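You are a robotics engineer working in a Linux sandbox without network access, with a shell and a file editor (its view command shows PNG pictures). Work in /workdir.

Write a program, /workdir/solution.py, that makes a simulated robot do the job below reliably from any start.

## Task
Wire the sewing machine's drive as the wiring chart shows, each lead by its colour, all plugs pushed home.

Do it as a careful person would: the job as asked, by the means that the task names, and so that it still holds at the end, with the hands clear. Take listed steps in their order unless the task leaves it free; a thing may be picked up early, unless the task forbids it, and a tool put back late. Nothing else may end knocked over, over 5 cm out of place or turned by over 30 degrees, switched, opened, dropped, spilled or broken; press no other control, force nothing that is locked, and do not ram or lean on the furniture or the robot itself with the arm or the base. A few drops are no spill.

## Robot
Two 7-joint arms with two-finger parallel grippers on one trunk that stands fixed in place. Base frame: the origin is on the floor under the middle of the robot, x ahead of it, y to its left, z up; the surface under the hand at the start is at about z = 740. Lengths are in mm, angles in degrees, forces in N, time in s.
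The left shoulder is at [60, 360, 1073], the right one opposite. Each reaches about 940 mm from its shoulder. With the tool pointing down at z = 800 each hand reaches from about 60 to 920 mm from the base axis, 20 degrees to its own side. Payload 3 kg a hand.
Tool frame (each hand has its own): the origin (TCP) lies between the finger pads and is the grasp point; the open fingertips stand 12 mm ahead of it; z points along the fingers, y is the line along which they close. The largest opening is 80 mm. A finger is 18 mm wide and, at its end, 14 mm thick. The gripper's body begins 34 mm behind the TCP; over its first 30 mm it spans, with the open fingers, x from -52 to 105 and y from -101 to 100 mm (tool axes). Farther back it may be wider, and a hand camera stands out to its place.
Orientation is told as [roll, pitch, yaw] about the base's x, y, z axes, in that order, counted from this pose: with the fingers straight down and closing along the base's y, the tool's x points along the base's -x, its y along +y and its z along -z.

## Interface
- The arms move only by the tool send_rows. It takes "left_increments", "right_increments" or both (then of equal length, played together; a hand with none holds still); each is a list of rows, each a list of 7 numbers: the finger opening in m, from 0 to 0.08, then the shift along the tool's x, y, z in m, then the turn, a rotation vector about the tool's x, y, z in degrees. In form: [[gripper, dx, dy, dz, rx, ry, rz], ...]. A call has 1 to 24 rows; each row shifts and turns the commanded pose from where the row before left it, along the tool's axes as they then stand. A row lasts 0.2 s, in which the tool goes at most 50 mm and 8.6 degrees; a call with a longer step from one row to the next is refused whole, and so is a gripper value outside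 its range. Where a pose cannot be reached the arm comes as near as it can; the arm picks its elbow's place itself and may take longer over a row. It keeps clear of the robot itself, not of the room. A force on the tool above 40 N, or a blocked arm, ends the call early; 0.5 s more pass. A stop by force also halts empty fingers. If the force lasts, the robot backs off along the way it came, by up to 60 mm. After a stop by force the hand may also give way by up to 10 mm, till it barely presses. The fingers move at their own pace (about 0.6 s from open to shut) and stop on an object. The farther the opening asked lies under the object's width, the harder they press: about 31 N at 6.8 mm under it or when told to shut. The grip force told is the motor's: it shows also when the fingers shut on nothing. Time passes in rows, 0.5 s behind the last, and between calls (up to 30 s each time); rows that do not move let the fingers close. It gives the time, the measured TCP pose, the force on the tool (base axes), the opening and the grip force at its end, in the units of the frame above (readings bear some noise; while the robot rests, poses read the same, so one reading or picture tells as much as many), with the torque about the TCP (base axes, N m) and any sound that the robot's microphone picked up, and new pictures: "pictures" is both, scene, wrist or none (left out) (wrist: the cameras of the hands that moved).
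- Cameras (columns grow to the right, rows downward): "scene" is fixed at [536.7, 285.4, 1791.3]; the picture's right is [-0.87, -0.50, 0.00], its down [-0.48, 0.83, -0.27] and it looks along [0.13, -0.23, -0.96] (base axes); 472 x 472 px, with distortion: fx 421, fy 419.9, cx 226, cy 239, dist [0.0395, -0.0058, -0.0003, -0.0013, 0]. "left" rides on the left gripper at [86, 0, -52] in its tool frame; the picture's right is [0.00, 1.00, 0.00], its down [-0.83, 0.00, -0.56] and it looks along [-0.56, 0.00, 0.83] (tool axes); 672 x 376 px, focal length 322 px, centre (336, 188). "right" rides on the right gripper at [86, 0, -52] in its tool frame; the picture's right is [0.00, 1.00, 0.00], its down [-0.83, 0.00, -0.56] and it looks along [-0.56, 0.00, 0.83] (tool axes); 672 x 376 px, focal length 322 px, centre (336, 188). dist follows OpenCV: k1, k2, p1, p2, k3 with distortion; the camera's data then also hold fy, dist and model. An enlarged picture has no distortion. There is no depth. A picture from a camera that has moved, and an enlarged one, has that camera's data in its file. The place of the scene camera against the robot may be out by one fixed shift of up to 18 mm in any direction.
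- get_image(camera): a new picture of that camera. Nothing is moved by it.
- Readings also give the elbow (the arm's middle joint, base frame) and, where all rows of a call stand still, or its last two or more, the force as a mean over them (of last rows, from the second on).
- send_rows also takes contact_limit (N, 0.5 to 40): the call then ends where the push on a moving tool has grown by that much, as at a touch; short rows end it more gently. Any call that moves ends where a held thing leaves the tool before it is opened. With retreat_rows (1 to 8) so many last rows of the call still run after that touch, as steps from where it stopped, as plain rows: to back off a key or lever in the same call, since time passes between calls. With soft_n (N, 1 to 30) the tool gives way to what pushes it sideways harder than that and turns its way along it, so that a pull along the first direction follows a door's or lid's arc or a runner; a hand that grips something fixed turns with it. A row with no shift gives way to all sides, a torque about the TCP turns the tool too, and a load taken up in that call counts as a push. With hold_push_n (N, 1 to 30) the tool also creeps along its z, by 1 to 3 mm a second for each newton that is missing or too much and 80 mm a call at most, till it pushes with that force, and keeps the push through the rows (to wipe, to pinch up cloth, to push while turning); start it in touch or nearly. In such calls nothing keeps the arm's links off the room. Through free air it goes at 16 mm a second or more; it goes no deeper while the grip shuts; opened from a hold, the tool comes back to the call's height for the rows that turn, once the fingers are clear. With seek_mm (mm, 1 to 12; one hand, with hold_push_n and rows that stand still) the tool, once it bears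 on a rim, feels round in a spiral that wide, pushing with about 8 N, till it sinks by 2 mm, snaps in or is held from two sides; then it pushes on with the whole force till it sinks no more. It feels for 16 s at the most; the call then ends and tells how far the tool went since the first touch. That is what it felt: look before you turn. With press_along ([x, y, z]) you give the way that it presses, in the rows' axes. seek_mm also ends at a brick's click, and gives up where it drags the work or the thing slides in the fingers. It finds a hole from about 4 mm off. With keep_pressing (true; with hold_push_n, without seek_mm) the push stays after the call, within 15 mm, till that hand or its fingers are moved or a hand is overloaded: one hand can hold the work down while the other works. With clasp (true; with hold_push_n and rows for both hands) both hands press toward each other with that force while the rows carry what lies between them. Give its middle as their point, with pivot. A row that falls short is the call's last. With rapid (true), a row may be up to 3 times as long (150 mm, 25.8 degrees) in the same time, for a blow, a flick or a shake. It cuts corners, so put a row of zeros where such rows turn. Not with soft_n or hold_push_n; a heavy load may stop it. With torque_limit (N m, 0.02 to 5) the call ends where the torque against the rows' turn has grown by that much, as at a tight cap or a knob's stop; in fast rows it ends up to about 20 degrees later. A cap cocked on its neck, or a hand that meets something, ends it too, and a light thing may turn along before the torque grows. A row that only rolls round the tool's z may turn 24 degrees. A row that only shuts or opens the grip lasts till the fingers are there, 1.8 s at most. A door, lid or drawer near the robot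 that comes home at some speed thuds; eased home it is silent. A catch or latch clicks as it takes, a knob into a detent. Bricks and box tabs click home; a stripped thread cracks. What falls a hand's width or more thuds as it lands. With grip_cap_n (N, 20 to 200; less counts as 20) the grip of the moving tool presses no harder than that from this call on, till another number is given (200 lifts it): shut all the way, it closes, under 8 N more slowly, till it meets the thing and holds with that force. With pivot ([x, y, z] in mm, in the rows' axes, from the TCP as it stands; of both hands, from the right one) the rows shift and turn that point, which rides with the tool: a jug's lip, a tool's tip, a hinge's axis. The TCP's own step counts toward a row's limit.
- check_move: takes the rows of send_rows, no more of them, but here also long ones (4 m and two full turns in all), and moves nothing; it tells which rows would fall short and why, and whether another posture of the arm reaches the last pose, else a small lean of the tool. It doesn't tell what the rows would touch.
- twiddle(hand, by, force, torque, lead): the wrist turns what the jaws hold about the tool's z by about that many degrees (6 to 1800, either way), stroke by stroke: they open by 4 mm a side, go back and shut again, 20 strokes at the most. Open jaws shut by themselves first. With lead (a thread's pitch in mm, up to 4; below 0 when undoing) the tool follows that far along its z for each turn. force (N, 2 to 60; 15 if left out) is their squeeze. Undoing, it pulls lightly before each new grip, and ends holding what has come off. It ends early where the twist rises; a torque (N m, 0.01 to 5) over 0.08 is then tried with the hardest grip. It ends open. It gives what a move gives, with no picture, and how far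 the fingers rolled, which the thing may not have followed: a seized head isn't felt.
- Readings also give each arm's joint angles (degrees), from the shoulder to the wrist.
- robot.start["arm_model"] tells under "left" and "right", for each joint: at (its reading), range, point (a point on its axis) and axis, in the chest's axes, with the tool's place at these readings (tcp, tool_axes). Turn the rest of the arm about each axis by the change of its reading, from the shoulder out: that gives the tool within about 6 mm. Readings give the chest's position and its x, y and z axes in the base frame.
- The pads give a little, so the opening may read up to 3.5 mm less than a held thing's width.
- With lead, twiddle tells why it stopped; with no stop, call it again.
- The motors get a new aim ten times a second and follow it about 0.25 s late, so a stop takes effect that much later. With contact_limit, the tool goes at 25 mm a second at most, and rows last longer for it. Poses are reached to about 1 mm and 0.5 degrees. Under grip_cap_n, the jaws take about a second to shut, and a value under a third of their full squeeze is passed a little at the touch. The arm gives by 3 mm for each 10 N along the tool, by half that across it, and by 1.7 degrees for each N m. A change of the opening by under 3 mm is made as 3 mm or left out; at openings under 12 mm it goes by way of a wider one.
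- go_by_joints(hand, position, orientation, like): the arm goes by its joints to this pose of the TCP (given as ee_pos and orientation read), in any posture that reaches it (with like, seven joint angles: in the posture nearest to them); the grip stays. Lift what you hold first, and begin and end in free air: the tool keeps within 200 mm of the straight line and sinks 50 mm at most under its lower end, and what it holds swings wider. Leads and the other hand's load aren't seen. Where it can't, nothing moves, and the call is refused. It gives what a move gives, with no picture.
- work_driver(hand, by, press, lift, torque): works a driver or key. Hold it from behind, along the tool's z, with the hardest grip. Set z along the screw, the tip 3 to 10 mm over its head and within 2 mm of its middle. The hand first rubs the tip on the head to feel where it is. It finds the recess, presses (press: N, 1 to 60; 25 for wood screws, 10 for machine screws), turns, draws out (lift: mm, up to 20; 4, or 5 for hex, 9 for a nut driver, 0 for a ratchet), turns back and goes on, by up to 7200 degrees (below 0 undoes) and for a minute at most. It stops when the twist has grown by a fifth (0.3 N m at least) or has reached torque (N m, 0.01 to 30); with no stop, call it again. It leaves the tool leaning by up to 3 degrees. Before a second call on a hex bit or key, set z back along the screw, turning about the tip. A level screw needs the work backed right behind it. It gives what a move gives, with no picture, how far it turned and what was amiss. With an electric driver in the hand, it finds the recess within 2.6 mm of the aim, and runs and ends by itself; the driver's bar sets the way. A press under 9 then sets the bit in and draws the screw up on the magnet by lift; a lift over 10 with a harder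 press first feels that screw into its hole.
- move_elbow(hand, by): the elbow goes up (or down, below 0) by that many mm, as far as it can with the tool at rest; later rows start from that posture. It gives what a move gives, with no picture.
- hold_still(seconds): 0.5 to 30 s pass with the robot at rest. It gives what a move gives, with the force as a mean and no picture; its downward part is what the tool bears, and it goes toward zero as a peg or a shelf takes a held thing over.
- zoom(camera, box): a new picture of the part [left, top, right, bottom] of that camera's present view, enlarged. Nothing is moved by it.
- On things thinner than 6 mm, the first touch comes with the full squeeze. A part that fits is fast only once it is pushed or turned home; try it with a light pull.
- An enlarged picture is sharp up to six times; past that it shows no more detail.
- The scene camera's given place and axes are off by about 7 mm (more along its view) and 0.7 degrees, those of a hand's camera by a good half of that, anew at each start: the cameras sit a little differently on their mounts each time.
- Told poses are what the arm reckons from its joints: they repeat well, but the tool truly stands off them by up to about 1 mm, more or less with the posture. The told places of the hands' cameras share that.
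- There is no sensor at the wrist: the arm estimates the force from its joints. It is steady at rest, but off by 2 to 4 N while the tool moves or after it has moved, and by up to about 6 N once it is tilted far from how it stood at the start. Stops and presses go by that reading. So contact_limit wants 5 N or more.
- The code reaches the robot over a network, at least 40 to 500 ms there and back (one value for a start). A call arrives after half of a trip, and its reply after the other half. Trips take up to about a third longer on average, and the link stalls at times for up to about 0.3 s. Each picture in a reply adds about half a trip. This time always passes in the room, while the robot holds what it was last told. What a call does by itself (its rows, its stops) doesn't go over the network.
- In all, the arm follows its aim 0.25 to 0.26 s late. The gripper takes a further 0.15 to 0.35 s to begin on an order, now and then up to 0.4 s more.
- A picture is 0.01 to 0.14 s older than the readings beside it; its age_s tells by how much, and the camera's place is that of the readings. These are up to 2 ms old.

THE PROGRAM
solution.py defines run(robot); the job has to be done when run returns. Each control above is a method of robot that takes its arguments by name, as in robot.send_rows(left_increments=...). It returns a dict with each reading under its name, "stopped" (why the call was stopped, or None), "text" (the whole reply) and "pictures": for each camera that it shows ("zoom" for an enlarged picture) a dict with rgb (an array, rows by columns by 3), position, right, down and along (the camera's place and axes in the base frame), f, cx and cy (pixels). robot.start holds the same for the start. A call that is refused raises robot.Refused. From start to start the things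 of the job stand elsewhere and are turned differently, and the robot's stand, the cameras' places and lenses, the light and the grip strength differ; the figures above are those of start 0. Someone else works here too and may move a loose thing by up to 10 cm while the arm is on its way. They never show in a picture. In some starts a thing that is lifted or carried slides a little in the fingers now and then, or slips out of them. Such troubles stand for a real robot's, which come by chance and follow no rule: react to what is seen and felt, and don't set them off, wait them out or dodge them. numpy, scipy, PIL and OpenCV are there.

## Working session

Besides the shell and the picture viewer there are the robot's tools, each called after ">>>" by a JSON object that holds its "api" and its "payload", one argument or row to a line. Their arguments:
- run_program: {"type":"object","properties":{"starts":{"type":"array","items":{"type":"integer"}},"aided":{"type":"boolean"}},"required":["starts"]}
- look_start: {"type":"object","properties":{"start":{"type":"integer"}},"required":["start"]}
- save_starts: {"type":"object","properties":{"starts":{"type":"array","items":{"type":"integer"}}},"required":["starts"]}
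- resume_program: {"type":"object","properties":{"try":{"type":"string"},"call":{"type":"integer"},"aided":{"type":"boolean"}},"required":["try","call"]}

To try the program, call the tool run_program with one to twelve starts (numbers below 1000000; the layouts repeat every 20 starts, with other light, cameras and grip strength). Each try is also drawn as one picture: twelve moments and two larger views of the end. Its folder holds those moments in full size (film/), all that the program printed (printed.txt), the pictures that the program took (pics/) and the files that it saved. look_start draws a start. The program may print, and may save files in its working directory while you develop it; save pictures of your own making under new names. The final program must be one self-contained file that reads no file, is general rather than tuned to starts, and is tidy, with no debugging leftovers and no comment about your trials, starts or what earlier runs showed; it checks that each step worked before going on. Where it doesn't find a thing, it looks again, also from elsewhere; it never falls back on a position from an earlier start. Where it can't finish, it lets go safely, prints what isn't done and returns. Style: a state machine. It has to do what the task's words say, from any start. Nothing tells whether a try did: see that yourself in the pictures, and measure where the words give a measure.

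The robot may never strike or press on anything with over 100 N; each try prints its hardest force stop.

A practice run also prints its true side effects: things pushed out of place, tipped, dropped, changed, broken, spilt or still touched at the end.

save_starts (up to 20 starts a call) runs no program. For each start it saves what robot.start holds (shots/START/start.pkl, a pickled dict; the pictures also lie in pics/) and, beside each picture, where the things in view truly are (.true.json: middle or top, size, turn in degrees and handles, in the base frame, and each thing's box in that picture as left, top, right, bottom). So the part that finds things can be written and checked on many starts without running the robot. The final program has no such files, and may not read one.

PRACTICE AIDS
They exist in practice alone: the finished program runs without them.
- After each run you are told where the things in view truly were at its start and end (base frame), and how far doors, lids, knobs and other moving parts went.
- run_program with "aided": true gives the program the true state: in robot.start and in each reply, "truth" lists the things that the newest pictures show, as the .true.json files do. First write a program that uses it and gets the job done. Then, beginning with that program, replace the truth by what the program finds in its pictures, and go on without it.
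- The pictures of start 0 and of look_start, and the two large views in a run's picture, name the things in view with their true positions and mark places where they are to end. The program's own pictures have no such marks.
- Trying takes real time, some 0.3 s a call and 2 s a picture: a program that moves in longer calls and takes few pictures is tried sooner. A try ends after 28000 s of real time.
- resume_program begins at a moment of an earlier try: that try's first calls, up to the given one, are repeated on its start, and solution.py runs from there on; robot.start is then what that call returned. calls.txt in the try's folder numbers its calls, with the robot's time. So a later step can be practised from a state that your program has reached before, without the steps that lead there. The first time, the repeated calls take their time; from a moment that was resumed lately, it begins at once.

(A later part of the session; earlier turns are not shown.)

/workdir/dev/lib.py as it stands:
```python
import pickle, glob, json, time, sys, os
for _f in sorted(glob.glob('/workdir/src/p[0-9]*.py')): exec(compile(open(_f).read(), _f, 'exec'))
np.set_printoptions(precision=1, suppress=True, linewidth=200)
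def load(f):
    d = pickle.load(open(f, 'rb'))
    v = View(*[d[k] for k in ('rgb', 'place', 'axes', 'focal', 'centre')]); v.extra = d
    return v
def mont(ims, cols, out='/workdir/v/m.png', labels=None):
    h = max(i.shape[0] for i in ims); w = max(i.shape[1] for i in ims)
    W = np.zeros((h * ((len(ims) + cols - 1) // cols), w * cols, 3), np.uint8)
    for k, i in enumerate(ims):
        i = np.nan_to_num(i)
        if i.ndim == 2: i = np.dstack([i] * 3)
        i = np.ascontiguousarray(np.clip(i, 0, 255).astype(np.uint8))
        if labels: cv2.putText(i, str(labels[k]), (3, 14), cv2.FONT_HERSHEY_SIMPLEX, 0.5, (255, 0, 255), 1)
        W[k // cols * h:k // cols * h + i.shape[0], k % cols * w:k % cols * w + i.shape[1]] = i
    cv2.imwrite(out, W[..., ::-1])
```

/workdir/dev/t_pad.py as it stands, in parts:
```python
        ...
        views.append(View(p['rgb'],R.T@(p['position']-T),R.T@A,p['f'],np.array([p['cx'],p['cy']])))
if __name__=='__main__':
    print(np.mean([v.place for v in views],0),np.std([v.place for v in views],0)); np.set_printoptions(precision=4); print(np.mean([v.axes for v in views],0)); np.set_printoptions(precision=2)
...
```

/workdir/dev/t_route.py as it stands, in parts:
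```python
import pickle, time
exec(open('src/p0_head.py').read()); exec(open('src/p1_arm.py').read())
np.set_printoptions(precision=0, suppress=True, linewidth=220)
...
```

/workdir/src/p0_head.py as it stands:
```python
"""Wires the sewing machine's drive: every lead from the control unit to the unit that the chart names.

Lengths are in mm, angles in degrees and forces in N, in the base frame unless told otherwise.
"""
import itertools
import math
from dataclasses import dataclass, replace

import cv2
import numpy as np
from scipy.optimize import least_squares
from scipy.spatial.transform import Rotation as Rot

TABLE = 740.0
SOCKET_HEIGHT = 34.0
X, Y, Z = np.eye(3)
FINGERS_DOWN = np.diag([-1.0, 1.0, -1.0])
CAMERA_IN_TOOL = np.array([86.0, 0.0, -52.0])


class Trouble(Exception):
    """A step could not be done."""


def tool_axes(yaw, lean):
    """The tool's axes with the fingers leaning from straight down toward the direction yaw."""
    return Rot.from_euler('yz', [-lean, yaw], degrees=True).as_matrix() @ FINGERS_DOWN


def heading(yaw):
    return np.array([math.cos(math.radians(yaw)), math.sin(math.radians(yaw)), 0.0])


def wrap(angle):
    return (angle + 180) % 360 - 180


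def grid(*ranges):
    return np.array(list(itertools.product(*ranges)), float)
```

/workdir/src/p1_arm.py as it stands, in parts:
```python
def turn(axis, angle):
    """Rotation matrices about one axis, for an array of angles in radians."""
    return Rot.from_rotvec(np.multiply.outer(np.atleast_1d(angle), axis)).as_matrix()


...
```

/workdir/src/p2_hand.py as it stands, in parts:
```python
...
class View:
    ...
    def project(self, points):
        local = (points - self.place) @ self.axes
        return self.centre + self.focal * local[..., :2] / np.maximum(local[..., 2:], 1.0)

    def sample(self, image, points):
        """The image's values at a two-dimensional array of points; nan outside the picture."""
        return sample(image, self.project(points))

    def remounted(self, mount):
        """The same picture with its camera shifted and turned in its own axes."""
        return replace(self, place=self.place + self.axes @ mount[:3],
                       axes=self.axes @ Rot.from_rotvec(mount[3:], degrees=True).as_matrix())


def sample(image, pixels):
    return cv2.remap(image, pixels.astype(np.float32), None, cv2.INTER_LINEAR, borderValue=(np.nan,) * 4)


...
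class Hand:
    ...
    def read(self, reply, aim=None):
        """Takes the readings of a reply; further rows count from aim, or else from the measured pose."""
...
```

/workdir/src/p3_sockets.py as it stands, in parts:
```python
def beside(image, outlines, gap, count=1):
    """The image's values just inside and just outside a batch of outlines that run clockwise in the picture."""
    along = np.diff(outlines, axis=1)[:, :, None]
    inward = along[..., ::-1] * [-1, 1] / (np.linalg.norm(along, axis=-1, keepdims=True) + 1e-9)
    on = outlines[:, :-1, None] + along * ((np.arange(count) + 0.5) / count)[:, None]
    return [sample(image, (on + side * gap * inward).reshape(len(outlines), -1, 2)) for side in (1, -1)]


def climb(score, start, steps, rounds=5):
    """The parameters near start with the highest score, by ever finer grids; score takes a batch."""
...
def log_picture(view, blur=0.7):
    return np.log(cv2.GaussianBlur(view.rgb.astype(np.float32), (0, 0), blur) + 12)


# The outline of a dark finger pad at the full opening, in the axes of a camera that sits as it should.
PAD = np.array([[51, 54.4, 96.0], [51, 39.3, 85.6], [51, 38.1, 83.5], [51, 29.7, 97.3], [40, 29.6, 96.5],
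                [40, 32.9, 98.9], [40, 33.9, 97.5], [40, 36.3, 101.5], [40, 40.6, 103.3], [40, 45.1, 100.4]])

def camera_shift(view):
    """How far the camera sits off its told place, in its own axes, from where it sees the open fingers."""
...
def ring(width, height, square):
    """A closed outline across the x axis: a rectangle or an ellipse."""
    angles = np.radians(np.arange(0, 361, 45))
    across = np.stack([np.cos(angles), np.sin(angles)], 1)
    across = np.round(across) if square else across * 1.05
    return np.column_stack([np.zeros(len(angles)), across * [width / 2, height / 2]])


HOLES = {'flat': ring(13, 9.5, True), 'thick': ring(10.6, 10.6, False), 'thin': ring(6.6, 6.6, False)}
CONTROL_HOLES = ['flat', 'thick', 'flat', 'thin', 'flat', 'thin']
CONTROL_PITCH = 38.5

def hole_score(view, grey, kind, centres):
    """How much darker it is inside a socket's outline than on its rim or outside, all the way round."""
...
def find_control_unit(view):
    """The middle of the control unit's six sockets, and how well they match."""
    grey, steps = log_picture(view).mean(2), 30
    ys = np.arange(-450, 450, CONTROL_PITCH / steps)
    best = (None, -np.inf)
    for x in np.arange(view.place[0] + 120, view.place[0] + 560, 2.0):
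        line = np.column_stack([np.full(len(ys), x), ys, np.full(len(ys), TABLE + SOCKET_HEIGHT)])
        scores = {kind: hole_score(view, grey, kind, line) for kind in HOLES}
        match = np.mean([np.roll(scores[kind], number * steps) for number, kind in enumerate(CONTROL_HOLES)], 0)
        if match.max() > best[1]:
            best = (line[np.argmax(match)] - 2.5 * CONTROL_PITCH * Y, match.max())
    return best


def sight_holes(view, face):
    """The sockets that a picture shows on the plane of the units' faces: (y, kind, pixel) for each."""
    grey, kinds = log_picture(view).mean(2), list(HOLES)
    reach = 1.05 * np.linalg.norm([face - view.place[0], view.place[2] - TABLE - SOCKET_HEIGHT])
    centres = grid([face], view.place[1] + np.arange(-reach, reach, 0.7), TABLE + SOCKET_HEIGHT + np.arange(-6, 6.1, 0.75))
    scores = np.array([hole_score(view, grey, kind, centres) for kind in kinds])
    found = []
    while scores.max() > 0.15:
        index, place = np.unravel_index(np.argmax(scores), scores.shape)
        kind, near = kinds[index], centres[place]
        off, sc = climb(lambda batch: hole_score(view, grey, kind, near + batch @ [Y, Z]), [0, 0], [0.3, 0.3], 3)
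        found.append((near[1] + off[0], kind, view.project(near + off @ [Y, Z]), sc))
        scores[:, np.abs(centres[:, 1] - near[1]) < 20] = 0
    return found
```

```bash
cd /workdir; cat > dev/t_ba.py <<'E'
exec(open('dev/lib.py').read())
np.set_printoptions(precision=2)
OFF=np.array([364,254.5,195,96.25,57.75,19.25,-19.25,-57.75,-96.25,-196,-297,-384]); K=['flat','thick','flat']+CONTROL_HOLES+['flat','thin','thin']
D=[];YS=[]
for k in range(10):
  for n in 'lr':
    V={nm:load(f) for nm in ('wide','close0','close1','close2','side0','side1') for f in glob.glob(f'runs/011_start{k}/{n}_{nm}.pkl')}
    sh=np.array([camera_shift(v)[0] for v in V.values()])
    m=np.r_[np.median(sh,0),0,0,0]
    c,s=find_control_unit(V['wide'].remounted(m))
    obs=[]
    for nm,v in V.items():
        w=v.remounted(m); g=log_picture(w).mean(2)
        for i,(o,kd) in enumerate(zip(OFF,K)):
            p=c+o*Y; px=w.project(p)
            if not(25<px[0]<647 and 20<px[1]<265) or abs(p[1]-w.place[1])>1.3*(p[0]-w.place[0]): continue
            G=grid(np.arange(-10,10.1,.7),np.arange(-6,6.1,.7)); sc=hole_score(w,g,kd,p+G@[Y,Z])
            off,s=climb(lambda b:hole_score(w,g,kd,p+b@[Y,Z]),G[sc.argmax()],[.3,.3],3)
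            if s>.25: obs.append((nm,i,w.project(p+off@[Y,Z])))
    def res(x,pad,use):
        r=[]
        for nm,i,px in obs:
            if nm in use:
                w=V[nm].remounted(x[:6]); P=np.array([x[6],x[8+i],x[7]])
                r+=list((w.project(P)-px)*((P-w.place)@w.axes[:,2])/w.focal/0.4)
        r+=list((x[8:]-c[1]-OFF)/100)+list(x[3:6]/.4)
        v=V['wide']; P=v.remounted(m).place+v.axes@[0,36,95]; w=v.remounted(x[:6])
        r+=list(((P-w.place)@w.axes-[0,36,95])/pad)
        return r
    x0=np.r_[m,c[0],774,c[1]+OFF]
    a=least_squares(res,x0,args=(30,list(V)),loss='soft_l1'); b=least_squares(res,x0,args=(.2,['wide','close0','close1','close2']),loss='soft_l1')
    d=np.array(res(a.x,30,list(V))[-3:])*30; D.append(d)
    ys=b.x[8:]-b.x[11:17].mean(); YS.append(np.where(np.abs(b.x[8:]-c[1]-OFF)>1e-3,ys,np.nan))
    print(k,n,'padsd',sh.std(0),'free-pad',d,'rot',a.x[3:6],b.x[3:6],'F,z,Y',np.r_[a.x[6:8],a.x[11:17].mean()],np.r_[b.x[6:8],b.x[11:17].mean()],'rms %.2f %.2f'%(np.sqrt(2*a.cost/len(a.fun))*.4,np.sqrt(2*b.cost/len(b.fun))*.4))
print(np.mean(D,0),np.std(D,0)); print(np.nanmean(YS,0),np.nanstd(YS,0))
E
python dev/t_ba.py
```

```text
0 l padsd [0.03 0.05 0.  ] free-pad [-0.22  0.14 -1.65] rot [-0.2  -0.22 -0.13] [-0.16 -0.21 -0.13] F,z,Y [744.81 773.25 100.19] [743.32 774.03 100.08] rms 0.12 0.13
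0 r padsd [0.01 0.02 0.03] free-pad [-0.32 -2.18 -0.16] rot [-0.08  0.31 -0.21] [-0.07  0.31 -0.21] F,z,Y [745.49 775.5  100.98] [744.4  773.63 100.67] rms 0.13 0.11
1 l padsd [0.05 0.06 0.05] free-pad [ 0.18 -0.84 -1.06] rot [-0.04 -0.31  0.38] [-0.01 -0.32  0.38] F,z,Y [695.01 774.35 100.19] [693.68 774.01 100.37] rms 0.13 0.13
1 r padsd [0.02 0.07 0.06] free-pad [-0.16  0.37 -1.88] rot [-0.11  0.04 -0.2 ] [-0.07  0.07 -0.2 ] F,z,Y [694.22 772.67 101.15] [692.81 773.75 101.26] rms 0.10 0.08
2 l padsd [0.03 0.06 0.1 ] free-pad [ 0.03 -2.12 -0.49] rot [ 0.45  0.22 -0.34] [ 0.46  0.19 -0.33] F,z,Y [743.98 775.76 150.84] [742.67 774.05 150.65] rms 0.15 0.15
2 r padsd [0.03 0.03 0.05] free-pad [ 1.12  2.11 -3.01] rot [0.33 0.27 0.07] [0.39 0.28 0.07] F,z,Y [744.31 770.13 148.48] [742.49 773.31 149.6 ] rms 0.11 0.11
3 l padsd [0.02 0.01 0.  ] free-pad [ 0.06 -1.23 -1.01] rot [-0.12  0.16  0.01] [-0.1   0.15  0.02] F,z,Y [643.25 774.34  99.98] [641.77 773.64 100.03] rms 0.11 0.12
3 r padsd [0.01 0.05 0.05] free-pad [-0.24  0.97 -2.47] rot [ 0.2  -0.12 -0.3 ] [ 0.25 -0.1  -0.29] F,z,Y [644.58 771.77  99.5 ] [643.13 773.51  99.69] rms 0.16 0.10
4 l padsd [0.03 0.08 0.07] free-pad [-0.64 -1.65 -0.83] rot [-0.17 -0.09 -0.38] [-0.15 -0.1  -0.39] F,z,Y [644.25 775.26  49.72] [642.8  774.1   48.99] rms 0.09 0.09
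4 r padsd [0.05 0.1  0.12] free-pad [-1.47 -0.87 -1.04] rot [ 0.09 -0.41 -0.42] [ 0.13 -0.42 -0.42] F,z,Y [645.04 774.22  51.05] [643.6  773.92  49.47] rms 0.13 0.11
5 l padsd [0.02 0.07 0.04] free-pad [-0.27 -1.86 -0.48] rot [-0.24  0.14 -0.3 ] [-0.25  0.08 -0.29] F,z,Y [644.88 775.75  49.79] [643.89 774.23  49.11] rms 0.17 0.17
5 r padsd [0.1  0.05 0.19] free-pad [-0.39  2.11 -2.66] rot [-0.15  0.24 -0.03] [-0.08  0.26 -0.04] F,z,Y [645.13 770.62  50.83] [643.52 773.62  50.34] rms 0.17 0.16
6 l padsd [0.01 0.04 0.03] free-pad [ 0.66 -1.43 -1.3 ] rot [-0.22  0.13 -0.3 ] [-0.19  0.12 -0.3 ] F,z,Y [694.2  774.95  -0.04] [692.43 774.12   0.56] rms 0.15 0.15
6 r padsd [0.02 0.04 0.06] free-pad [-0.19  2.22 -2.79] rot [-0.32 -0.36  0.35] [-0.27 -0.33  0.34] F,z,Y [694.27 770.57  -0.06] [693.05 773.56   0.17] rms 0.16 0.15
7 l padsd [0.02 0.03 0.02] free-pad [-1.43  1.87 -2.88] rot [-0.21  0.03 -0.36] [-0.15  0.03 -0.36] F,z,Y [694.04 771.     2.43] [692.35 773.79   0.89] rms 0.18 0.14
7 r padsd [0.01 0.03 0.03] free-pad [ 0.   -0.06 -0.92] rot [-0.01 -0.09 -0.11] [ 0.02 -0.12 -0.11] F,z,Y [692.97 773.54   0.74] [691.81 773.95   0.41] rms 0.14 0.13
8 l padsd [0.03 0.07 0.05] free-pad [ 0.69 -4.81  0.55] rot [-0.53  0.09  0.33] [-0.55  0.05  0.33] F,z,Y [695.13 779.07   0.84] [693.75 774.46   1.21] rms 0.16 0.16
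8 r padsd [0.06 0.24 0.13] free-pad [-1.44 -5.14  1.58] rot [-0.08  0.36  0.15] [-0.11  0.44  0.15] F,z,Y [694.72 779.48   2.09] [694.09 774.21   1.19] rms 0.24 0.25
9 l padsd [0.06 0.05 0.05] free-pad [-1.05 -0.1  -1.27] rot [ 0.13 -0.26 -0.17] [ 0.16 -0.25 -0.17] F,z,Y [694.09 773.95   1.95] [692.86 774.43   0.92] rms 0.13 0.12
9 r padsd [0.01 0.02 0.04] free-pad [-0.45 -0.1  -1.92] rot [ 0.09  0.26 -0.1 ] [ 0.13  0.29 -0.1 ] F,z,Y [693.46 773.13   1.11] [691.87 773.79   0.81] rms 0.14 0.14
[-0.28 -0.63 -1.28] [0.68 2.01 1.15]
[ 365.17  255.21  195.26   97.64   58.54   19.49  -19.56  -58.55  -97.55 -197.09 -298.   -385.08] [0.27 0.3  0.24 0.14 0.12 0.1  0.07 0.11 0.18 0.29 0.39 0.52]
```

```bash
cd /workdir; python - <<'E'
s=open('src/p3_sockets.py').read()
s=s.replace('''PAD = np.array([[51, 54.4, 96.0], [51, 39.3, 85.6], [51, 38.1, 83.5], [51, 29.7, 97.3], [40, 29.6, 96.5],
                [40, 32.9, 98.9], [40, 33.9, 97.5], [40, 36.3, 101.5], [40, 40.6, 103.3], [40, 45.1, 100.4]])''',
'''PAD = np.array([[51, 55.1, 97.4], [51, 40.0, 87.0], [51, 38.8, 84.9], [51, 30.4, 98.7], [40, 30.3, 97.9],
                [40, 33.6, 100.3], [40, 34.6, 98.9], [40, 37.0, 102.9], [40, 41.3, 104.7], [40, 45.8, 101.8]])''')
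s=s.replace("CONTROL_PITCH = 38.5","CONTROL_PITCH = 39.0")
a=s.index("def sight_holes")
s=s[:a]+'''def sight_holes(view, face):
    """The sockets that a picture shows on the plane of the units' faces: (y, kind, pixel) for each."""
    grey, kinds = log_picture(view).mean(2), list(HOLES)
    reach = 0.93 * np.linalg.norm([face - view.place[0], view.place[2] - TABLE - SOCKET_HEIGHT])
    centres = grid([face], view.place[1] + np.arange(-reach, reach, 0.7),
                   TABLE + SOCKET_HEIGHT + np.arange(-6, 6.1, 0.75))
    scores = np.array([hole_score(view, grey, kind, centres) for kind in kinds])
    found = []
    while scores.max() > 0.18:
        index, place = np.unravel_index(np.argmax(scores), scores.shape)
        kind, near = kinds[index], centres[place]
        off, _ = climb(lambda batch: hole_score(view, grey, kind, near + batch @ [Y, Z]), [0, 0], [0.3, 0.3], 3)
        if abs(near[1] - view.place[1]) < reach - 8:
            found.append((near[1] + off[0], kind, view.project(near + off @ [Y, Z])))
        scores[:, np.abs(centres[:, 1] - near[1]) < 20] = 0
    return found


def name_sockets(sightings, middle, side):
    """Rough y of the sockets by name: the control unit's by number, the others by their order and shape."""
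    ys = {str(number): middle[1] + (3.5 - number) * CONTROL_PITCH for number in range(1, 7)}
    reached = 3 * CONTROL_PITCH
    for name in UNIT_SOCKETS[side]:
        beyond = [side * (y - middle[1]) for y, kind, _ in sightings if kind == SOCKET_KINDS[name]]
        beyond = [distance for distance in beyond if reached + 30 < distance < reached + 135]
        if not beyond:
            raise Trouble(f'the socket {name} is not seen')
        reached = np.median([distance for distance in beyond if distance < min(beyond) + 15])
        ys[name] = middle[1] + side * reached
    return ys


def locate_sockets(wide, close, shift, middle, side):
    """The sockets' places by name and the camera's mount, fitted together to a wide and some close pictures."""
    mount = np.r_[shift, 0, 0, 0]
    views = [wide] + close
    sightings = [sight_holes(view.remounted(mount), middle[0]) for view in views]
    ys = name_sockets(sum(sightings[1:], []), middle, side)
    seen = [(view, index, pixel) for view, holes in zip(views, sightings) for y, _, pixel in holes
            for index, rough in enumerate(ys.values()) if abs(y - rough) < 12]
    pads = PAD.mean(0) * [0, 1, 1]
    start = np.r_[mount, middle[0], middle[2], list(ys.values())]

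    def misfit(x):
        errors = [(x[:3] + Rot.from_rotvec(x[3:6], degrees=True).apply(pads - shift) - pads) * 2, x[3:6], (x - start)[8:] / 100]
        for view, index, pixel in seen:
            socket, true = np.array([x[6], x[8 + index], x[7]]), view.remounted(x[:6])
            errors.append((true.project(socket) - pixel) * ((socket - true.place) @ true.axes[:, 2]) / true.focal)
        return np.concatenate(errors)

    fit = least_squares(misfit, start, loss='soft_l1', f_scale=0.4)
    if len(seen) < 12 or np.percentile(np.abs(fit.fun), 90) > 1.0:
        raise Trouble('the pictures of the sockets disagree')
    return {name: np.array([fit.x[6], y, fit.x[7]]) for name, y in zip(ys, fit.x[8:])}, fit.x[:6]


'''
s=s.replace("CONTROL_HOLES = ['flat', 'thick', 'flat', 'thin', 'flat', 'thin']\n","")
s=s.replace("np.mean([np.roll(scores[kind], number * steps) for number, kind in enumerate(CONTROL_HOLES)], 0)","np.mean([np.roll(scores[SOCKET_KINDS[str(index + 1)]], index * steps) for index in range(6)], 0)")
open('src/p3_sockets.py','w').write(s)
s=open('src/p0_head.py').read()
s=s.replace('''TABLE = 740.0
''','''# The wiring chart: each lead's colour, its kind of plug, and its sockets on the control unit and on the other unit.
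CHART = {
    'yellow': ('flat', '1', 'encoder'),
    'red': ('thick', '2', 'power'),
    'green': ('flat', '3', 'treadle'),
    'black': ('thin', '4', 'lifter'),
    'blue': ('flat', '5', 'panel'),
    'white': ('thin', '6', 'lamp'),
}
SOCKET_KINDS = {name: kind for kind, *names in CHART.values() for name in names}
# The other units' sockets from the control unit outward, to its left (1) and to its right (-1).
UNIT_SOCKETS = {1: ('encoder', 'power', 'treadle'), -1: ('panel', 'lifter', 'lamp')}

TABLE = 740.0
''')
open('src/p0_head.py','w').write(s)
E
cat > dev/t_surv.py <<'E'
exec(open('dev/lib.py').read())
np.set_printoptions(precision=2)
cal={}
for k in range(10):
  for n,side in (('l',1),('r',-1)):
    w=load(f'runs/011_start{k}/{n}_wide.pkl'); t=time.time()
    sh,_=camera_shift(w); c,_=find_control_unit(w.remounted(np.r_[sh,0,0,0]))
    S,m=locate_sockets(w,[load(f'runs/011_start{k}/{n}_close{i}.pkl') for i in range(3)],sh,c,side)
    cal[k,n]=(S,m)
    print(k,n,S['1'],np.array([p[1] for p in S.values()])-round(c[1]/50)*50,m,'%.1f'%(time.time()-t))
pickle.dump(cal,open('dev/cal.pkl','wb'))
E
python dev/t_surv.py
```

```text
0 l [744.92 197.53 774.02] [ 97.53  58.52  19.52 -19.48 -58.3  -97.35 195.04 254.97 365.11] [-0.78 -0.1  -5.12 -0.2  -0.23 -0.13] 1.7
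0 r [745.82 198.08 773.69] [  98.08   59.36   20.13  -19.    -57.96  -97.02 -196.54 -297.68 -384.59] [-0.48  4.54  8.23 -0.08  0.31 -0.21] 1.5
1 l [695.21 197.95 774.09] [ 97.95  58.93  19.92 -19.18 -58.01 -97.05 195.42 255.37 365.46] [-0.73 -2.63  5.34 -0.04 -0.31  0.38] 1.4
1 r [694.23 198.81 773.83] [  98.81   59.71   20.83  -18.53  -57.32  -96.49 -195.78 -296.72 -383.54] [ 2.34  4.11  1.05 -0.1   0.07 -0.19] 1.6
2 l [744.09 248.25 774.19] [ 98.25  59.07  20.05 -18.97 -57.95 -97.11 195.78 255.84 365.77] [ 0.98 -1.82  3.39  0.42  0.19 -0.35] 1.6
2 r [744.22 247.33 773.26] [  97.33   58.24   19.13  -19.87  -58.83  -97.93 -197.42 -298.57 -385.52] [-3.25  2.15  8.42  0.34  0.29  0.08] 1.5
3 l [643.35 197.48 773.69] [ 97.48  58.51  19.54 -19.39 -58.44 -97.35 195.05 254.94 364.82] [-0.   -1.07  2.47 -0.13  0.15  0.03] 1.6
3 r [644.74 197.27 773.56] [  97.27   58.28   19.18  -19.91  -58.96  -97.98 -197.53 -298.53 -385.62] [ 1.97 -1.57  2.92  0.21 -0.09 -0.29] 1.6
4 l [644.38 146.43 774.14] [ 96.43  57.39  18.51 -20.46 -59.52 -98.36 194.14 254.15 364.22] [-0.14 -1.09  0.19 -0.18 -0.1  -0.39] 1.5
4 r [645.27 147.2  773.95] [  97.2    57.98   19.03  -20.14  -59.17  -98.19 -197.59 -298.72 -385.58] [-3.22  0.5   5.22  0.1  -0.43 -0.42] 1.5
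5 l [645.55 146.96 774.31] [ 96.96  57.57  18.72 -20.38 -59.55 -98.72 194.43 254.55 364.69] [-0.99 -3.6  -2.26 -0.33  0.09 -0.32] 1.5
5 r [644.94 147.89 773.76] [  97.89   58.53   19.88  -19.3   -58.11  -97.36 -196.27 -297.34 -384.23] [ 5.38 -1.62  5.07 -0.13  0.25 -0.03] 1.4
6 l [693.93  98.04 774.15] [ 98.04  58.98  19.9  -18.96 -57.87 -96.76 195.5  255.43 365.79] [-0.91  3.7   1.2  -0.22  0.12 -0.3 ] 1.5
6 r [694.73  98.08 773.51] [  98.08   58.78   19.72  -19.36  -58.47  -97.5  -197.05 -298.3  -385.07] [-0.51  0.48 -1.13 -0.29 -0.32  0.33] 1.5
7 l [693.94  98.43 773.87] [ 98.43  59.4   20.29 -18.66 -57.71 -96.49 195.94 255.77 365.96] [-1.52 -2.61  2.87 -0.17  0.03 -0.35] 1.4
7 r [693.31  97.9  774.05] [  97.9    58.71   19.85  -19.3   -58.07  -97.06 -196.28 -297.15 -384.  ] [-4.38  1.86  2.74  0.   -0.13 -0.12] 1.5
8 l [695.28  98.69 774.52] [ 98.69  59.71  20.58 -18.41 -57.35 -96.25 196.15 255.92 365.93] [-3.52  0.46  4.06 -0.57  0.03  0.32] 1.5
8 r [695.85  99.23 774.18] [  99.23   60.03   20.84  -18.33  -57.73  -96.88 -196.64 -297.97 -385.1 ] [-2.93  2.25 -2.88 -0.17  0.44  0.15] 1.5
9 l [694.49  98.51 774.48] [ 98.51  59.51  20.24 -18.71 -57.76 -96.64 196.1  256.1  366.42] [-6.01 -1.6  -1.18  0.13 -0.26 -0.16] 1.6
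9 r [693.31  98.44 773.86] [  98.44   59.21   20.28  -18.76  -57.67  -96.68 -196.2  -297.08 -384.  ] [ 0.29  0.52 -1.57  0.11  0.3  -0.11] 1.5
```

```bash
cd /workdir; cat > src/p4_plugs.py <<'E'
# A plug's own axes: the origin in the middle of its body, x toward its metal tip, z up.
BODY_SIZES = {'flat': (17.0, 14.0), 'thick': (18.0, 18.0), 'thin': (13.0, 13.0)}
TIP_LENGTHS = {'flat': 12.0, 'thick': 12.0, 'thin': 9.0}
BODY_END = 14.0
SLEEVE_END = -25.0
HUES = {'red': (1.0, -0.5, -0.5), 'yellow': (0.7, 0.4, -1.0), 'green': (-0.7, 0.8, -0.1), 'blue': (-0.8, -0.15, 1.0)}


@dataclass
class Plug:
    """A plug as it lies on the table."""
    colour: str
    x: float
    y: float
    yaw: float
    match: float = 0.0

    @property
    def kind(self):
        return CHART[self.colour][0]

    @property
    def width(self):
        return BODY_SIZES[self.kind][0]

    @property
    def middle(self):
        return np.array([self.x, self.y, TABLE + BODY_SIZES[self.kind][1] / 2])

    def body(self, inset=0.0):
        """Points round both ends of the body, in the plug's axes."""
        width, height = BODY_SIZES[self.kind]
        end = ring(width - 2 * inset, height - 2 * inset, self.kind == 'flat')
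        return np.vstack([end + (BODY_END - inset) * X, end - (BODY_END - inset) * X])

    def placed(self, points, poses=None):
        """Points of the plug's axes in the base frame, for its own pose or for a batch of (x, y, yaw)."""
        if poses is None:
            return self.placed(points, np.array([[self.x, self.y, self.yaw]]))[0]
        origins = np.column_stack([poses[:, :2], np.full(len(poses), self.middle[2])])
        return origins[:, None] + points @ turn(Z, np.radians(poses[:, 2])).transpose(0, 2, 1)

    def contour(self, view):
        """The points of the body that make its outline in a picture, clockwise and closed."""
        points = self.body()
        hull = cv2.convexHull(view.project(self.placed(points)).astype(np.float32), returnPoints=False)[:, 0]
        return points[np.r_[hull, hull[0]]]


def ramp(value, low, high):
    return np.clip((value - low) / (high - low), 0, 1)


def table_grid(low, high, step, height):
    xs, ys = np.meshgrid(np.arange(low[0], high[0], step), np.arange(low[1], high[1], step), indexing='ij')
    return np.dstack([xs, ys, np.full_like(xs, height)])


def colour_maps(view, area):
    """For each lead's colour, how much every pixel has of it, judged against the bare table round it."""
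    picture = log_picture(view, 0.6)
    bare = view.sample(picture, table_grid(*area, 3.0, TABLE)).reshape(-1, 3)
    picture -= np.nanmedian(bare, 0)
    light = picture.mean(2)
    tint = picture - light[..., None]
    strength = np.linalg.norm(tint, axis=2)
    maps = {}
    for colour, hue in HUES.items():
        hue = np.array(hue, np.float32) - np.mean(hue, dtype=np.float32)
        agreement = tint @ hue / np.linalg.norm(hue) / (strength + 1e-6)
        maps[colour] = ramp(agreement, 0.80, 0.90) * ramp(strength, 0.12, 0.36)
    grey = 1 - ramp(strength, 0.14, 0.28)
    small = cv2.resize(np.clip(128 + 100 * light, 0, 255).astype(np.uint8), None, fx=0.25, fy=0.25, interpolation=cv2.INTER_AREA)
    around = (cv2.resize(cv2.medianBlur(small, 21), light.shape[::-1]).astype(np.float32) - 128) / 100
    around = np.maximum(around, -0.25)
    maps['black'] = grey * ramp(around - light, 0.30, 0.65)
    maps['white'] = grey * ramp(light - around, 0.03, 0.20)
    return maps


def plug_score(view, maps, plug, poses):
    """How well poses of a plug fit a picture: a body of its colour, and a black sleeve and a cord behind it."""
    def at(name, points):
        return np.nan_to_num(view.sample(maps[name], plug.placed(np.array(points, float), poses))).mean(1)

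    own, half = plug.colour, plug.width / 2
    corners = plug.contour(view)
    outlines = view.project(plug.placed(corners, poses))
    scale = view.focal / np.linalg.norm(plug.middle - view.place)
    inner, outer = beside(maps[own], outlines, 1.5 * scale, 4)
    weights = np.repeat(np.linalg.norm(np.diff(outlines[0], axis=0), axis=1), 4)
    edge = np.nan_to_num(inner - outer) @ weights / weights.sum()
    filled = at(own, grid([-10, -5, 0, 5, 10], [-half / 2, 0, half / 2], [2]))
    sleeve = at('black', [[-21, 0, 0], [-22.5, 0, 0], [-19, 0, 1]])
    cord = np.max([at(own, [[-29, aside, -2], [-32, aside * 1.3, -2]]) for aside in (-2, 0, 2)], 0)
    tip = 1 - at(own if own != 'white' else 'black', grid([21, 24, 27], [0], [1]))
    return 0.4 * edge + 0.25 * filled + 0.15 * sleeve + 0.1 * cord + 0.1 * tip


def fit_plug(view, maps, plug, steps=(1.5, 1.5, 5.0)):
    for rounds in (2, 3):
        pose, match = climb(lambda poses: plug_score(view, maps, plug, poses), [plug.x, plug.y, plug.yaw], steps, rounds)
        plug, steps = Plug(plug.colour, pose[0], pose[1], wrap(pose[2]), match), np.array(steps) / 2
    return plug


def find_plugs(view, maps, area, colour):
    """The plugs of one colour that lie on an area of the table, the clearest first."""
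    points = table_grid(*area, 1.0, TABLE + 8)
    disc = cv2.getStructuringElement(cv2.MORPH_ELLIPSE, (13, 13)).astype(np.float32)
    solid = cv2.filter2D(np.nan_to_num(view.sample(maps[colour], points)), -1, disc / disc.sum())
    solid += cv2.GaussianBlur(solid, (0, 0), 6)
    found = []
    for _ in range(8):
        row, column = np.unravel_index(np.argmax(solid), solid.shape)
        if solid[row, column] < 0.8:
            break
        cv2.circle(solid, (column, row), 14, 0, -1)
        x, y, _ = points[row, column]
        tries = []
        for yaw in range(-180, 180, 20):
            poses = grid(x + np.arange(-6, 7, 2), y + np.arange(-6, 7, 2), [yaw - 5, yaw + 5])
            scores = plug_score(view, maps, Plug(colour, x, y, yaw), poses)
            tries.append(Plug(colour, *poses[np.argmax(scores)], scores.max()))
        found.append(fit_plug(view, maps, max(tries, key=lambda plug: plug.match)))
    plugs = []
    for plug in sorted(found, key=lambda plug: -plug.match):
        if plug.match > 0.3 and all(np.linalg.norm(plug.middle - other.middle) > 13 for other in plugs):
            plugs.append(plug)
    return plugs


E
cat > dev/t_plug.py <<'E'
exec(open('dev/lib.py').read())
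cal=pickle.load(open('dev/cal.pkl','rb'))
def truth(k):
    T={}
    for f in glob.glob(f'shots/{k}/pics/*.true.json'):
        for t in json.load(open(f))['things']:
            if t['name'].endswith(' plug'): T[(t['name'].split()[0],tuple(t['centre']))]=t['yaw']
    return T
def draw(im,v,p,z=2,col=(255,0,255)):
    P=lambda q:np.round(((v.project(p.placed(np.array(q,float)))+.5)*z-.5)*16).astype(np.int32)
    cv2.polylines(im,[P(p.contour(v)),P([[0,0,0],[14+TIP_LENGTHS[p.kind],0,0]])],False,col,1,cv2.LINE_AA,4)
    cv2.putText(im,'%s%.0f'%(p.colour[:3],p.match*100),tuple((P([[0,0,0]])[0]//16+[8,-12]).tolist()),cv2.FONT_HERSHEY_SIMPLEX,.4,col,1)
if __name__=='__main__':
  ims=[];E=[]
  for k in range(10):
    for n,cols in (('r',('black','blue','white')),('l',('yellow','red','green'))):
        S,m=cal[k,n]; v=load(f'runs/011_start{k}/{n}_over.pkl').remounted(m); F,Yc=S['1'][0],S['1'][1]-97.5
        area=([F-295,Yc-440],[F-8,Yc+450]); t=time.time()
        maps=colour_maps(v,area); T=truth(k); out=[]
        im=cv2.resize(v.rgb,None,fx=2,fy=2,interpolation=cv2.INTER_CUBIC)
        for c in cols:
            for p in find_plugs(v,maps,area,c):
                draw(im,v,p)
                tt=[(np.linalg.norm(np.array(q[:2])-p.middle[:2]),q,y) for (cc,q),y in T.items() if cc==c]
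                if tt and min(tt)[0]<15:
                    d,q,y=min(tt); y+=-90 if n=='l' else 90; e=p.middle-q
                    e=[e@heading(y),e@heading(y+90),wrap(p.yaw-y)]; E.append((c,e))
                    out.append('%s%.0f(%.1f %.1f %.0f)'%(c[:3],p.match*100,*e))
                else: out.append('%s%.0f?'%(c[:3],p.match*100))
        print(k,n,' '.join(out),'%.1fs'%(time.time()-t)); ims.append(im[:600,300:1100])
  for c in CHART:
    e=np.array([e for cc,e in E if cc==c])
    if len(e): print(c,e.mean(0),e.std(0))
  mont([ims[i] for i in (2,3,4,5,10,11)],2)
E
python dev/t_plug.py
```

```text
0 r bla81? bla72? bla70? bla68? bla67? bla66? blu94(-0.9 -0.2 -1) blu93(-0.7 -1.1 2) blu49? blu48? whi89? whi84? whi51? whi48? whi48? whi47? whi45? whi39? 0.6s
0 l yel94(-0.6 0.0 2) yel93(-1.2 0.0 6) yel44? yel41? red92(-0.7 -0.1 0) red92(-0.8 -0.3 5) red40? gre87(-0.3 0.6 2) gre86(-0.7 0.4 1) 0.6s
1 r bla72? bla72? bla71? bla70? bla69? bla69? blu97(-0.5 0.2 -0) blu94(-0.6 0.1 0) blu40? whi92? whi84? whi60? whi57? whi51? whi45? whi43? 0.6s
1 l yel98(-1.8 0.5 -1) yel78(-2.5 0.3 1) yel37? yel34? red94(-0.6 0.5 3) red93(-0.6 0.4 4) red39? red38? gre88(-0.2 0.6 -0) gre87(-0.1 0.3 0) 0.5s
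2 r bla73? bla72? bla71? bla71? bla71? bla69? blu96(-1.4 1.8 2) blu94(-1.4 1.4 -0) blu48? whi87? whi82? whi48? whi46? whi42? whi40? whi33? whi32? 0.5s
2 l yel93(-1.3 -1.0 1) yel93(-0.4 -0.5 1) yel39? yel37? red99(-1.3 -0.2 0) red98(-0.9 -1.0 -2) red38? red37? gre95(-1.7 -0.6 1) gre89(-2.2 -0.3 -0) 0.5s
3 r bla95(-1.7 0.1 1) bla94(-1.2 -0.6 1) bla72? bla68? bla67? bla66? blu96(-3.8 0.5 2) blu96(-3.8 0.3 2) whi77? whi73? whi61? whi49? whi42? whi38? whi37? 0.6s
3 l yel90(-0.4 -1.2 -6) yel88(-1.3 -1.4 -6) yel53? red92(-0.8 -2.0 -0) red91(-0.1 -1.6 2) red52? red39? gre88(-1.4 -1.4 0) gre83(-1.6 -1.4 1) 0.5s
4 r bla73? bla73? bla72? bla72? bla72? bla71? blu95(-1.3 -0.6 3) blu93(-1.4 -1.0 4) blu52? blu47? whi91? whi87? whi66? whi60? whi54? whi52? 0.6s
4 l yel92(0.2 0.1 -2) yel92(0.7 -0.0 2) yel51? yel36? red97(0.2 -0.4 1) red96(0.1 -0.1 -2) red44? red34? gre91(-0.6 -1.0 0) gre87(-1.3 -1.6 3) 0.5s
5 r bla75? bla67? bla67? bla67? bla66? bla63? bla63? blu99(-0.9 -0.7 1) blu97(-0.5 -0.5 0) blu49? whi93? whi60? whi60? whi58? whi52? whi48? whi47? 0.5s
5 l yel97(-0.4 1.0 3) yel97(0.5 0.9 2) red96(0.5 1.0 1) red96(-0.2 0.8 1) red51? red48? gre93(-0.0 0.7 0) gre92(-0.4 0.6 -1) 0.5s
6 r bla71? bla70? bla69? bla65? bla61? blu94(-1.7 0.0 0) blu93(-2.8 0.1 3) whi84? whi64? whi61? whi60? whi56? whi52? 0.6s
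6 l yel92(0.1 -0.6 -1) yel89(-0.8 -0.2 4) yel52? yel51? yel50? red96(-0.2 -0.7 -1) red96(-0.3 -0.9 -3) red38? red36? gre90(-2.4 -0.7 -0) gre85(-2.5 -1.4 3) gre35? gre31? 0.6s
7 r bla76? bla72? bla72? bla71? bla71? bla70? blu90(-1.1 0.5 -1) blu90(-1.0 0.8 -0) whi61? whi60? whi59? whi55? whi49? 0.6s
7 l yel87(-1.8 -0.2 2) yel87(-2.0 -0.4 1) yel43? yel41? red94(-3.0 -0.2 3) red92(-2.5 0.2 0) gre86(-2.1 -0.6 -1) gre80(-1.2 -0.5 -5) 0.5s
8 r bla70? bla70? bla70? bla67? bla67? bla67? blu94(-0.3 -0.6 -1) blu93(-0.8 -1.0 -4) blu49? blu43? whi63? whi61? whi60? whi59? whi49? whi45? 0.6s
8 l yel91(-0.7 1.7 3) yel87(-0.9 1.4 -1) yel52? yel40? red93(-1.5 0.6 -1) red93(-2.0 1.5 -3) gre92(-2.7 1.3 1) gre86(-3.1 1.0 -3) gre36? 0.5s
9 r bla72? bla70? bla70? bla70? bla68? bla67? bla67? blu97(-1.0 1.0 1) blu97(-1.2 1.5 -3) whi63? whi63? whi63? whi61? 0.6s
9 l yel93(-2.3 0.3 -2) yel93(-2.2 0.3 -3) yel50? yel35? red93(-1.3 0.4 4) red93(-1.7 -1.2 -0) red35? gre81(-1.4 -0.9 0) gre77(-1.1 -1.5 -1) gre44? gre43? 0.6s
yellow [-1.   0.1  0.3] [0.9 0.8 3. ]
red [-0.9 -0.2  0.7] [0.9 0.9 2.2]
green [-1.3 -0.3  0.1] [0.9 0.9 1.8]
black [-1.4 -0.2  0.8] [0.2 0.3 0.1]
blue [-1.4  0.1  0.5] [1.  0.8 2. ]
```

```bash
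cd /workdir; cat > dev/t_maps.py <<'E'
__name__='x'
exec(open('dev/t_plug.py').read())
ims=[]
for k in (0,4,6,9):
    S,m=cal[k,'r']; v=load(f'runs/011_start{k}/r_over.pkl').remounted(m); F,Yc=S['1'][0],S['1'][1]-97.5
    maps=colour_maps(v,([F-295,Yc-440],[F-8,Yc+450]))
    ims+=[v.rgb,255*np.dstack([maps['white'],maps['black'],maps['blue']])]
mont(ims,2)
E
python dev/t_maps.py
```

```text
(no output)
```

View /workdir/v/m.png

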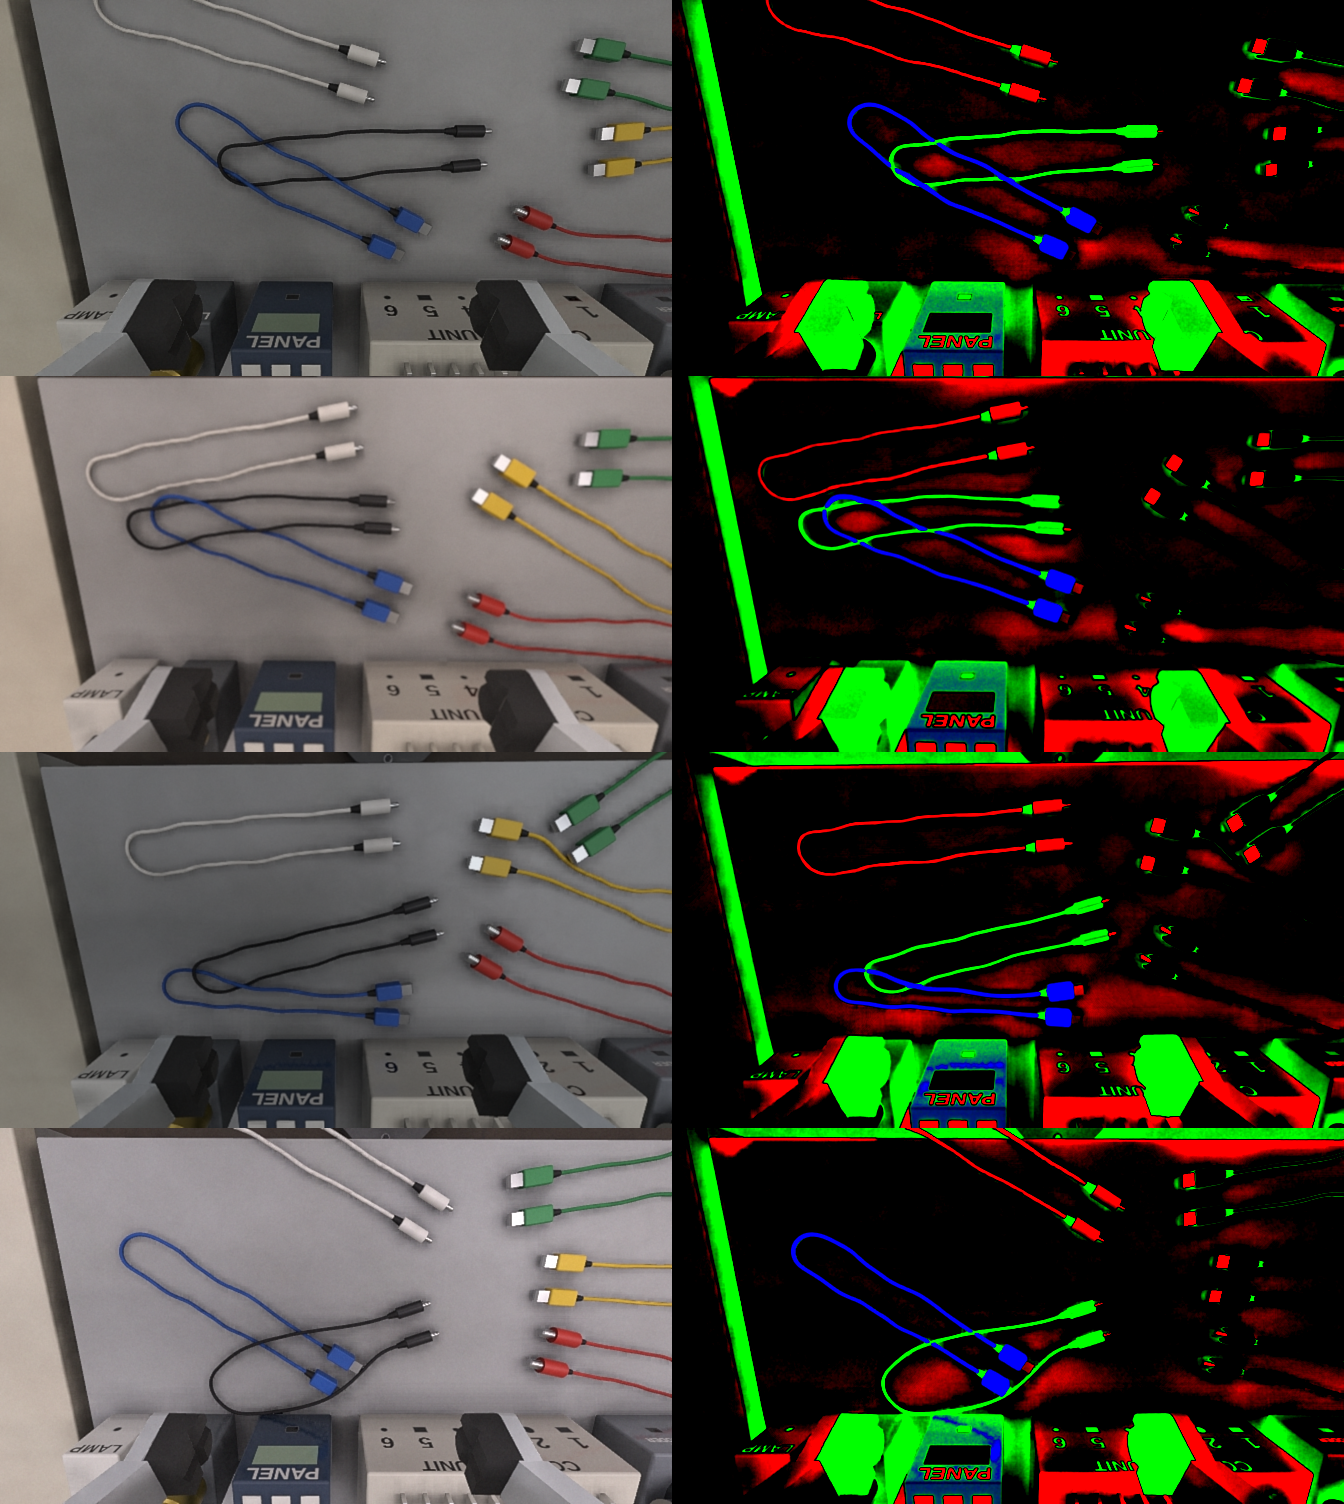

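```bash
cd /workdir; python - <<'E'
s=open('src/p4_plugs.py').read()
a=s.index("    small = cv2.resize"); b=s.index("    maps['black']")
s=s[:a]+'''    small = cv2.resize(light, None, fx=0.2, fy=0.2, interpolation=cv2.INTER_AREA)
    around = np.maximum(cv2.resize(percentile_filter(small, 72, 21), light.shape[::-1]), -0.25)
'''+s[b:]
s=s.replace("ramp(around - light, 0.30, 0.65)","ramp(around - light, 0.35, 0.70)").replace("ramp(light - around, 0.03, 0.20)","ramp(light - around, 0.02, 0.18)")
s=s.replace("    return 0.4 * edge + 0.25 * filled + 0.15 * sleeve + 0.1 * cord + 0.1 * tip","    return edge * (0.25 + 0.25 * filled + 0.25 * sleeve + 0.15 * cord + 0.1 * tip)")
s=s.replace('''    solid = cv2.filter2D(np.nan_to_num(view.sample(maps[colour], points)), -1, disc / disc.sum())
    solid += cv2.GaussianBlur(solid, (0, 0), 6)
''','''    solid = cv2.filter2D(np.nan_to_num(view.sample(maps[colour], points)), -1, disc / disc.sum())
    solid += cv2.GaussianBlur(solid, (0, 0), 6) - 1.5 * cv2.blur(solid, (71, 71))
''').replace("solid[row, column] < 0.8","solid[row, column] < 0.5").replace("plug.match > 0.3 ","plug.match > 0.2 ")
open('src/p4_plugs.py','w').write(s)
s=open('src/p0_head.py').read()
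s=s.replace("from scipy.optimize","from scipy.ndimage import percentile_filter\nfrom scipy.optimize")
open('src/p0_head.py','w').write(s)
E
python dev/t_plug.py | cut -c1-210 | grep -v " l "
```

```text
0 r bla48? bla47? bla47? bla46? bla45? bla43? bla42? blu86(-0.6 -0.2 0) blu85(-0.9 -1.1 2) blu20? whi65? whi55? 0.6s
1 r bla89(0.5 0.8 -0) bla48? bla48? bla48? bla47? bla47? bla46? blu92(-0.5 0.2 -0) blu87(-0.7 0.2 -0) whi66? whi56? 0.6s
2 r bla51? bla50? bla50? bla50? bla49? bla48? bla46? blu91(-1.6 1.8 2) blu86(-1.6 1.5 0) whi57? whi53? 0.6s
3 r bla87(-1.7 0.0 1) bla77(-1.0 -0.7 0) bla49? bla49? bla47? bla47? blu91(-3.8 0.6 1) blu89(-3.7 0.3 1) whi43? whi40? 0.6s
4 r bla56? bla50? bla50? bla50? bla50? bla50? bla49? bla49? blu88(-1.6 -0.6 2) blu86(-1.4 -0.7 1) blu22? whi58? whi53? whi32? whi24? whi20? 0.6s
5 r bla48? bla47? bla46? bla45? bla45? bla40? blu97(-1.0 -0.7 1) blu93(-0.8 -0.4 -1) whi70? whi58? whi21? 0.6s
6 r bla86(-1.6 0.5 0) bla85(-1.0 0.9 0) bla48? bla48? bla47? bla45? bla43? blu87(-2.0 0.1 0) blu85(-2.9 0.2 3) whi52? whi47? whi32? 0.6s
7 r bla87(-0.4 0.8 0) bla48? bla47? bla47? bla45? bla45? bla44? blu76(-2.0 0.5 -1) blu76(-2.3 0.9 0) whi61? whi52? whi26? whi25? whi20? 0.6s
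8 r bla81(1.3 -1.2 -0) bla46? bla45? bla45? bla44? bla44? bla42? blu86(-0.4 -0.5 -0) blu84(-0.7 -1.2 -3) blu26? whi59? whi54? whi29? whi27? 0.6s
9 r bla83(0.3 1.9 -0) bla76(1.1 1.0 -0) bla48? bla47? bla46? bla46? bla45? bla45? blu93(-1.0 1.1 1) blu92(-1.3 1.5 -2) whi51? whi44? 0.6s
yellow [-1.5  0.  -0. ] [1.  0.9 1.9]
red [-1.1 -0.1  0.2] [0.9 0.9 1.5]
green [-1.4 -0.3 -0.1] [0.9 0.9 1.5]
black [-0.3  0.5  0.1] [1.1 0.9 0.4]
blue [-1.5  0.2  0.4] [1.  0.9 1.3]
```

```bash
cd /workdir; python - <<'E'
s=open('src/p4_plugs.py').read()
s=s.replace("""    tip = 1 - at(""","""    cord -= np.min([at(own, [[-28, aside, 0], [-31, aside, 0]]) for aside in (-8, 8)], 0) if own != 'black' else at(own, grid([-28, -31], [-8, 8], [0]))
    tip = 1 - at(""")
s=s.replace("1.5 * scale, 4","2.0 * scale, 4")
open('src/p4_plugs.py','w').write(s)
E
sed -i 's/area=(\[F-295,Yc-440\]/area=([F-285,Yc-425]/' dev/t_plug.py; sed -i 's/mont(\[ims\[i\] for i in (2,3,4,5,10,11)\],2)/mont([ims[i][:420] for i in (6,8,14,18)],2)/' dev/t_plug.py
python dev/t_plug.py | cut -c1-210 | grep -v " l "
```

```text
0 r bla91(-0.6 -1.0 -2) bla90(0.8 -0.3 -3) blu96(-0.8 -0.2 -1) blu95(-0.6 -1.2 2) blu23? whi80? whi61? 0.7s
1 r bla89(0.3 0.8 -0) bla88(0.7 0.9 -2) bla45? bla41? blu97(-0.5 0.2 0) blu94(-0.6 0.3 -2) whi84? whi71? whi37? whi26? 0.7s
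2 r bla87(-0.7 1.5 -2) bla87(-1.4 0.9 0) bla34? bla32? blu96(-1.8 1.9 6) blu93(-1.4 1.4 1) whi67? whi58? whi20? 0.6s
3 r bla89(-1.7 0.2 -0) bla81(-0.7 -1.2 -0) bla30? blu97(-3.5 0.5 2) blu96(-4.2 0.5 4) whi49? whi42? 0.6s
4 r bla85(-0.3 -0.5 1) bla83(-0.8 -0.7 -0) bla30? bla23? blu95(-1.4 -0.5 4) blu93(-1.3 -0.9 5) blu25? blu24? blu21? whi73? whi63? whi34? whi27? whi21? 0.6s
5 r bla90(1.1 -0.4 -0) bla89(1.1 -1.0 -0) blu99(-0.8 -0.5 0) blu98(-0.4 -0.8 -2) whi83? whi66? whi22? 0.6s
6 r bla89(-1.6 0.4 -2) bla88(-1.0 1.3 -2) blu95(-2.0 -0.1 3) blu92(-2.7 0.0 3) whi59? whi53? whi34? whi22? whi20? 0.6s
7 r bla88(-0.2 0.8 0) bla87(-0.3 0.2 1) blu87(-1.6 0.3 2) blu87(-1.5 0.7 4) whi77? whi62? whi31? whi30? whi22? 0.6s
8 r bla89(0.6 -1.2 -0) bla84(1.1 -1.5 0) blu94(-0.1 -0.7 4) blu92(-0.6 -1.4 4) blu29? whi73? whi65? whi32? whi30? whi20? 0.6s
9 r bla86(0.5 2.1 -0) bla82(0.6 1.3 -1) bla39? bla30? blu97(-0.8 1.1 -2) blu97(-1.0 0.8 1) whi62? whi49? 0.6s
yellow [-1.2  0.   0.7] [1.1 0.8 4.8]
red [-1.  -0.2  1.2] [1.  0.9 2.6]
green [-1.7 -0.2  0.4] [0.7 0.8 1.5]
black [-0.1  0.1 -0.6] [0.9 1.  1. ]
blue [-1.4  0.1  1.9] [1.  0.8 2.4]
```

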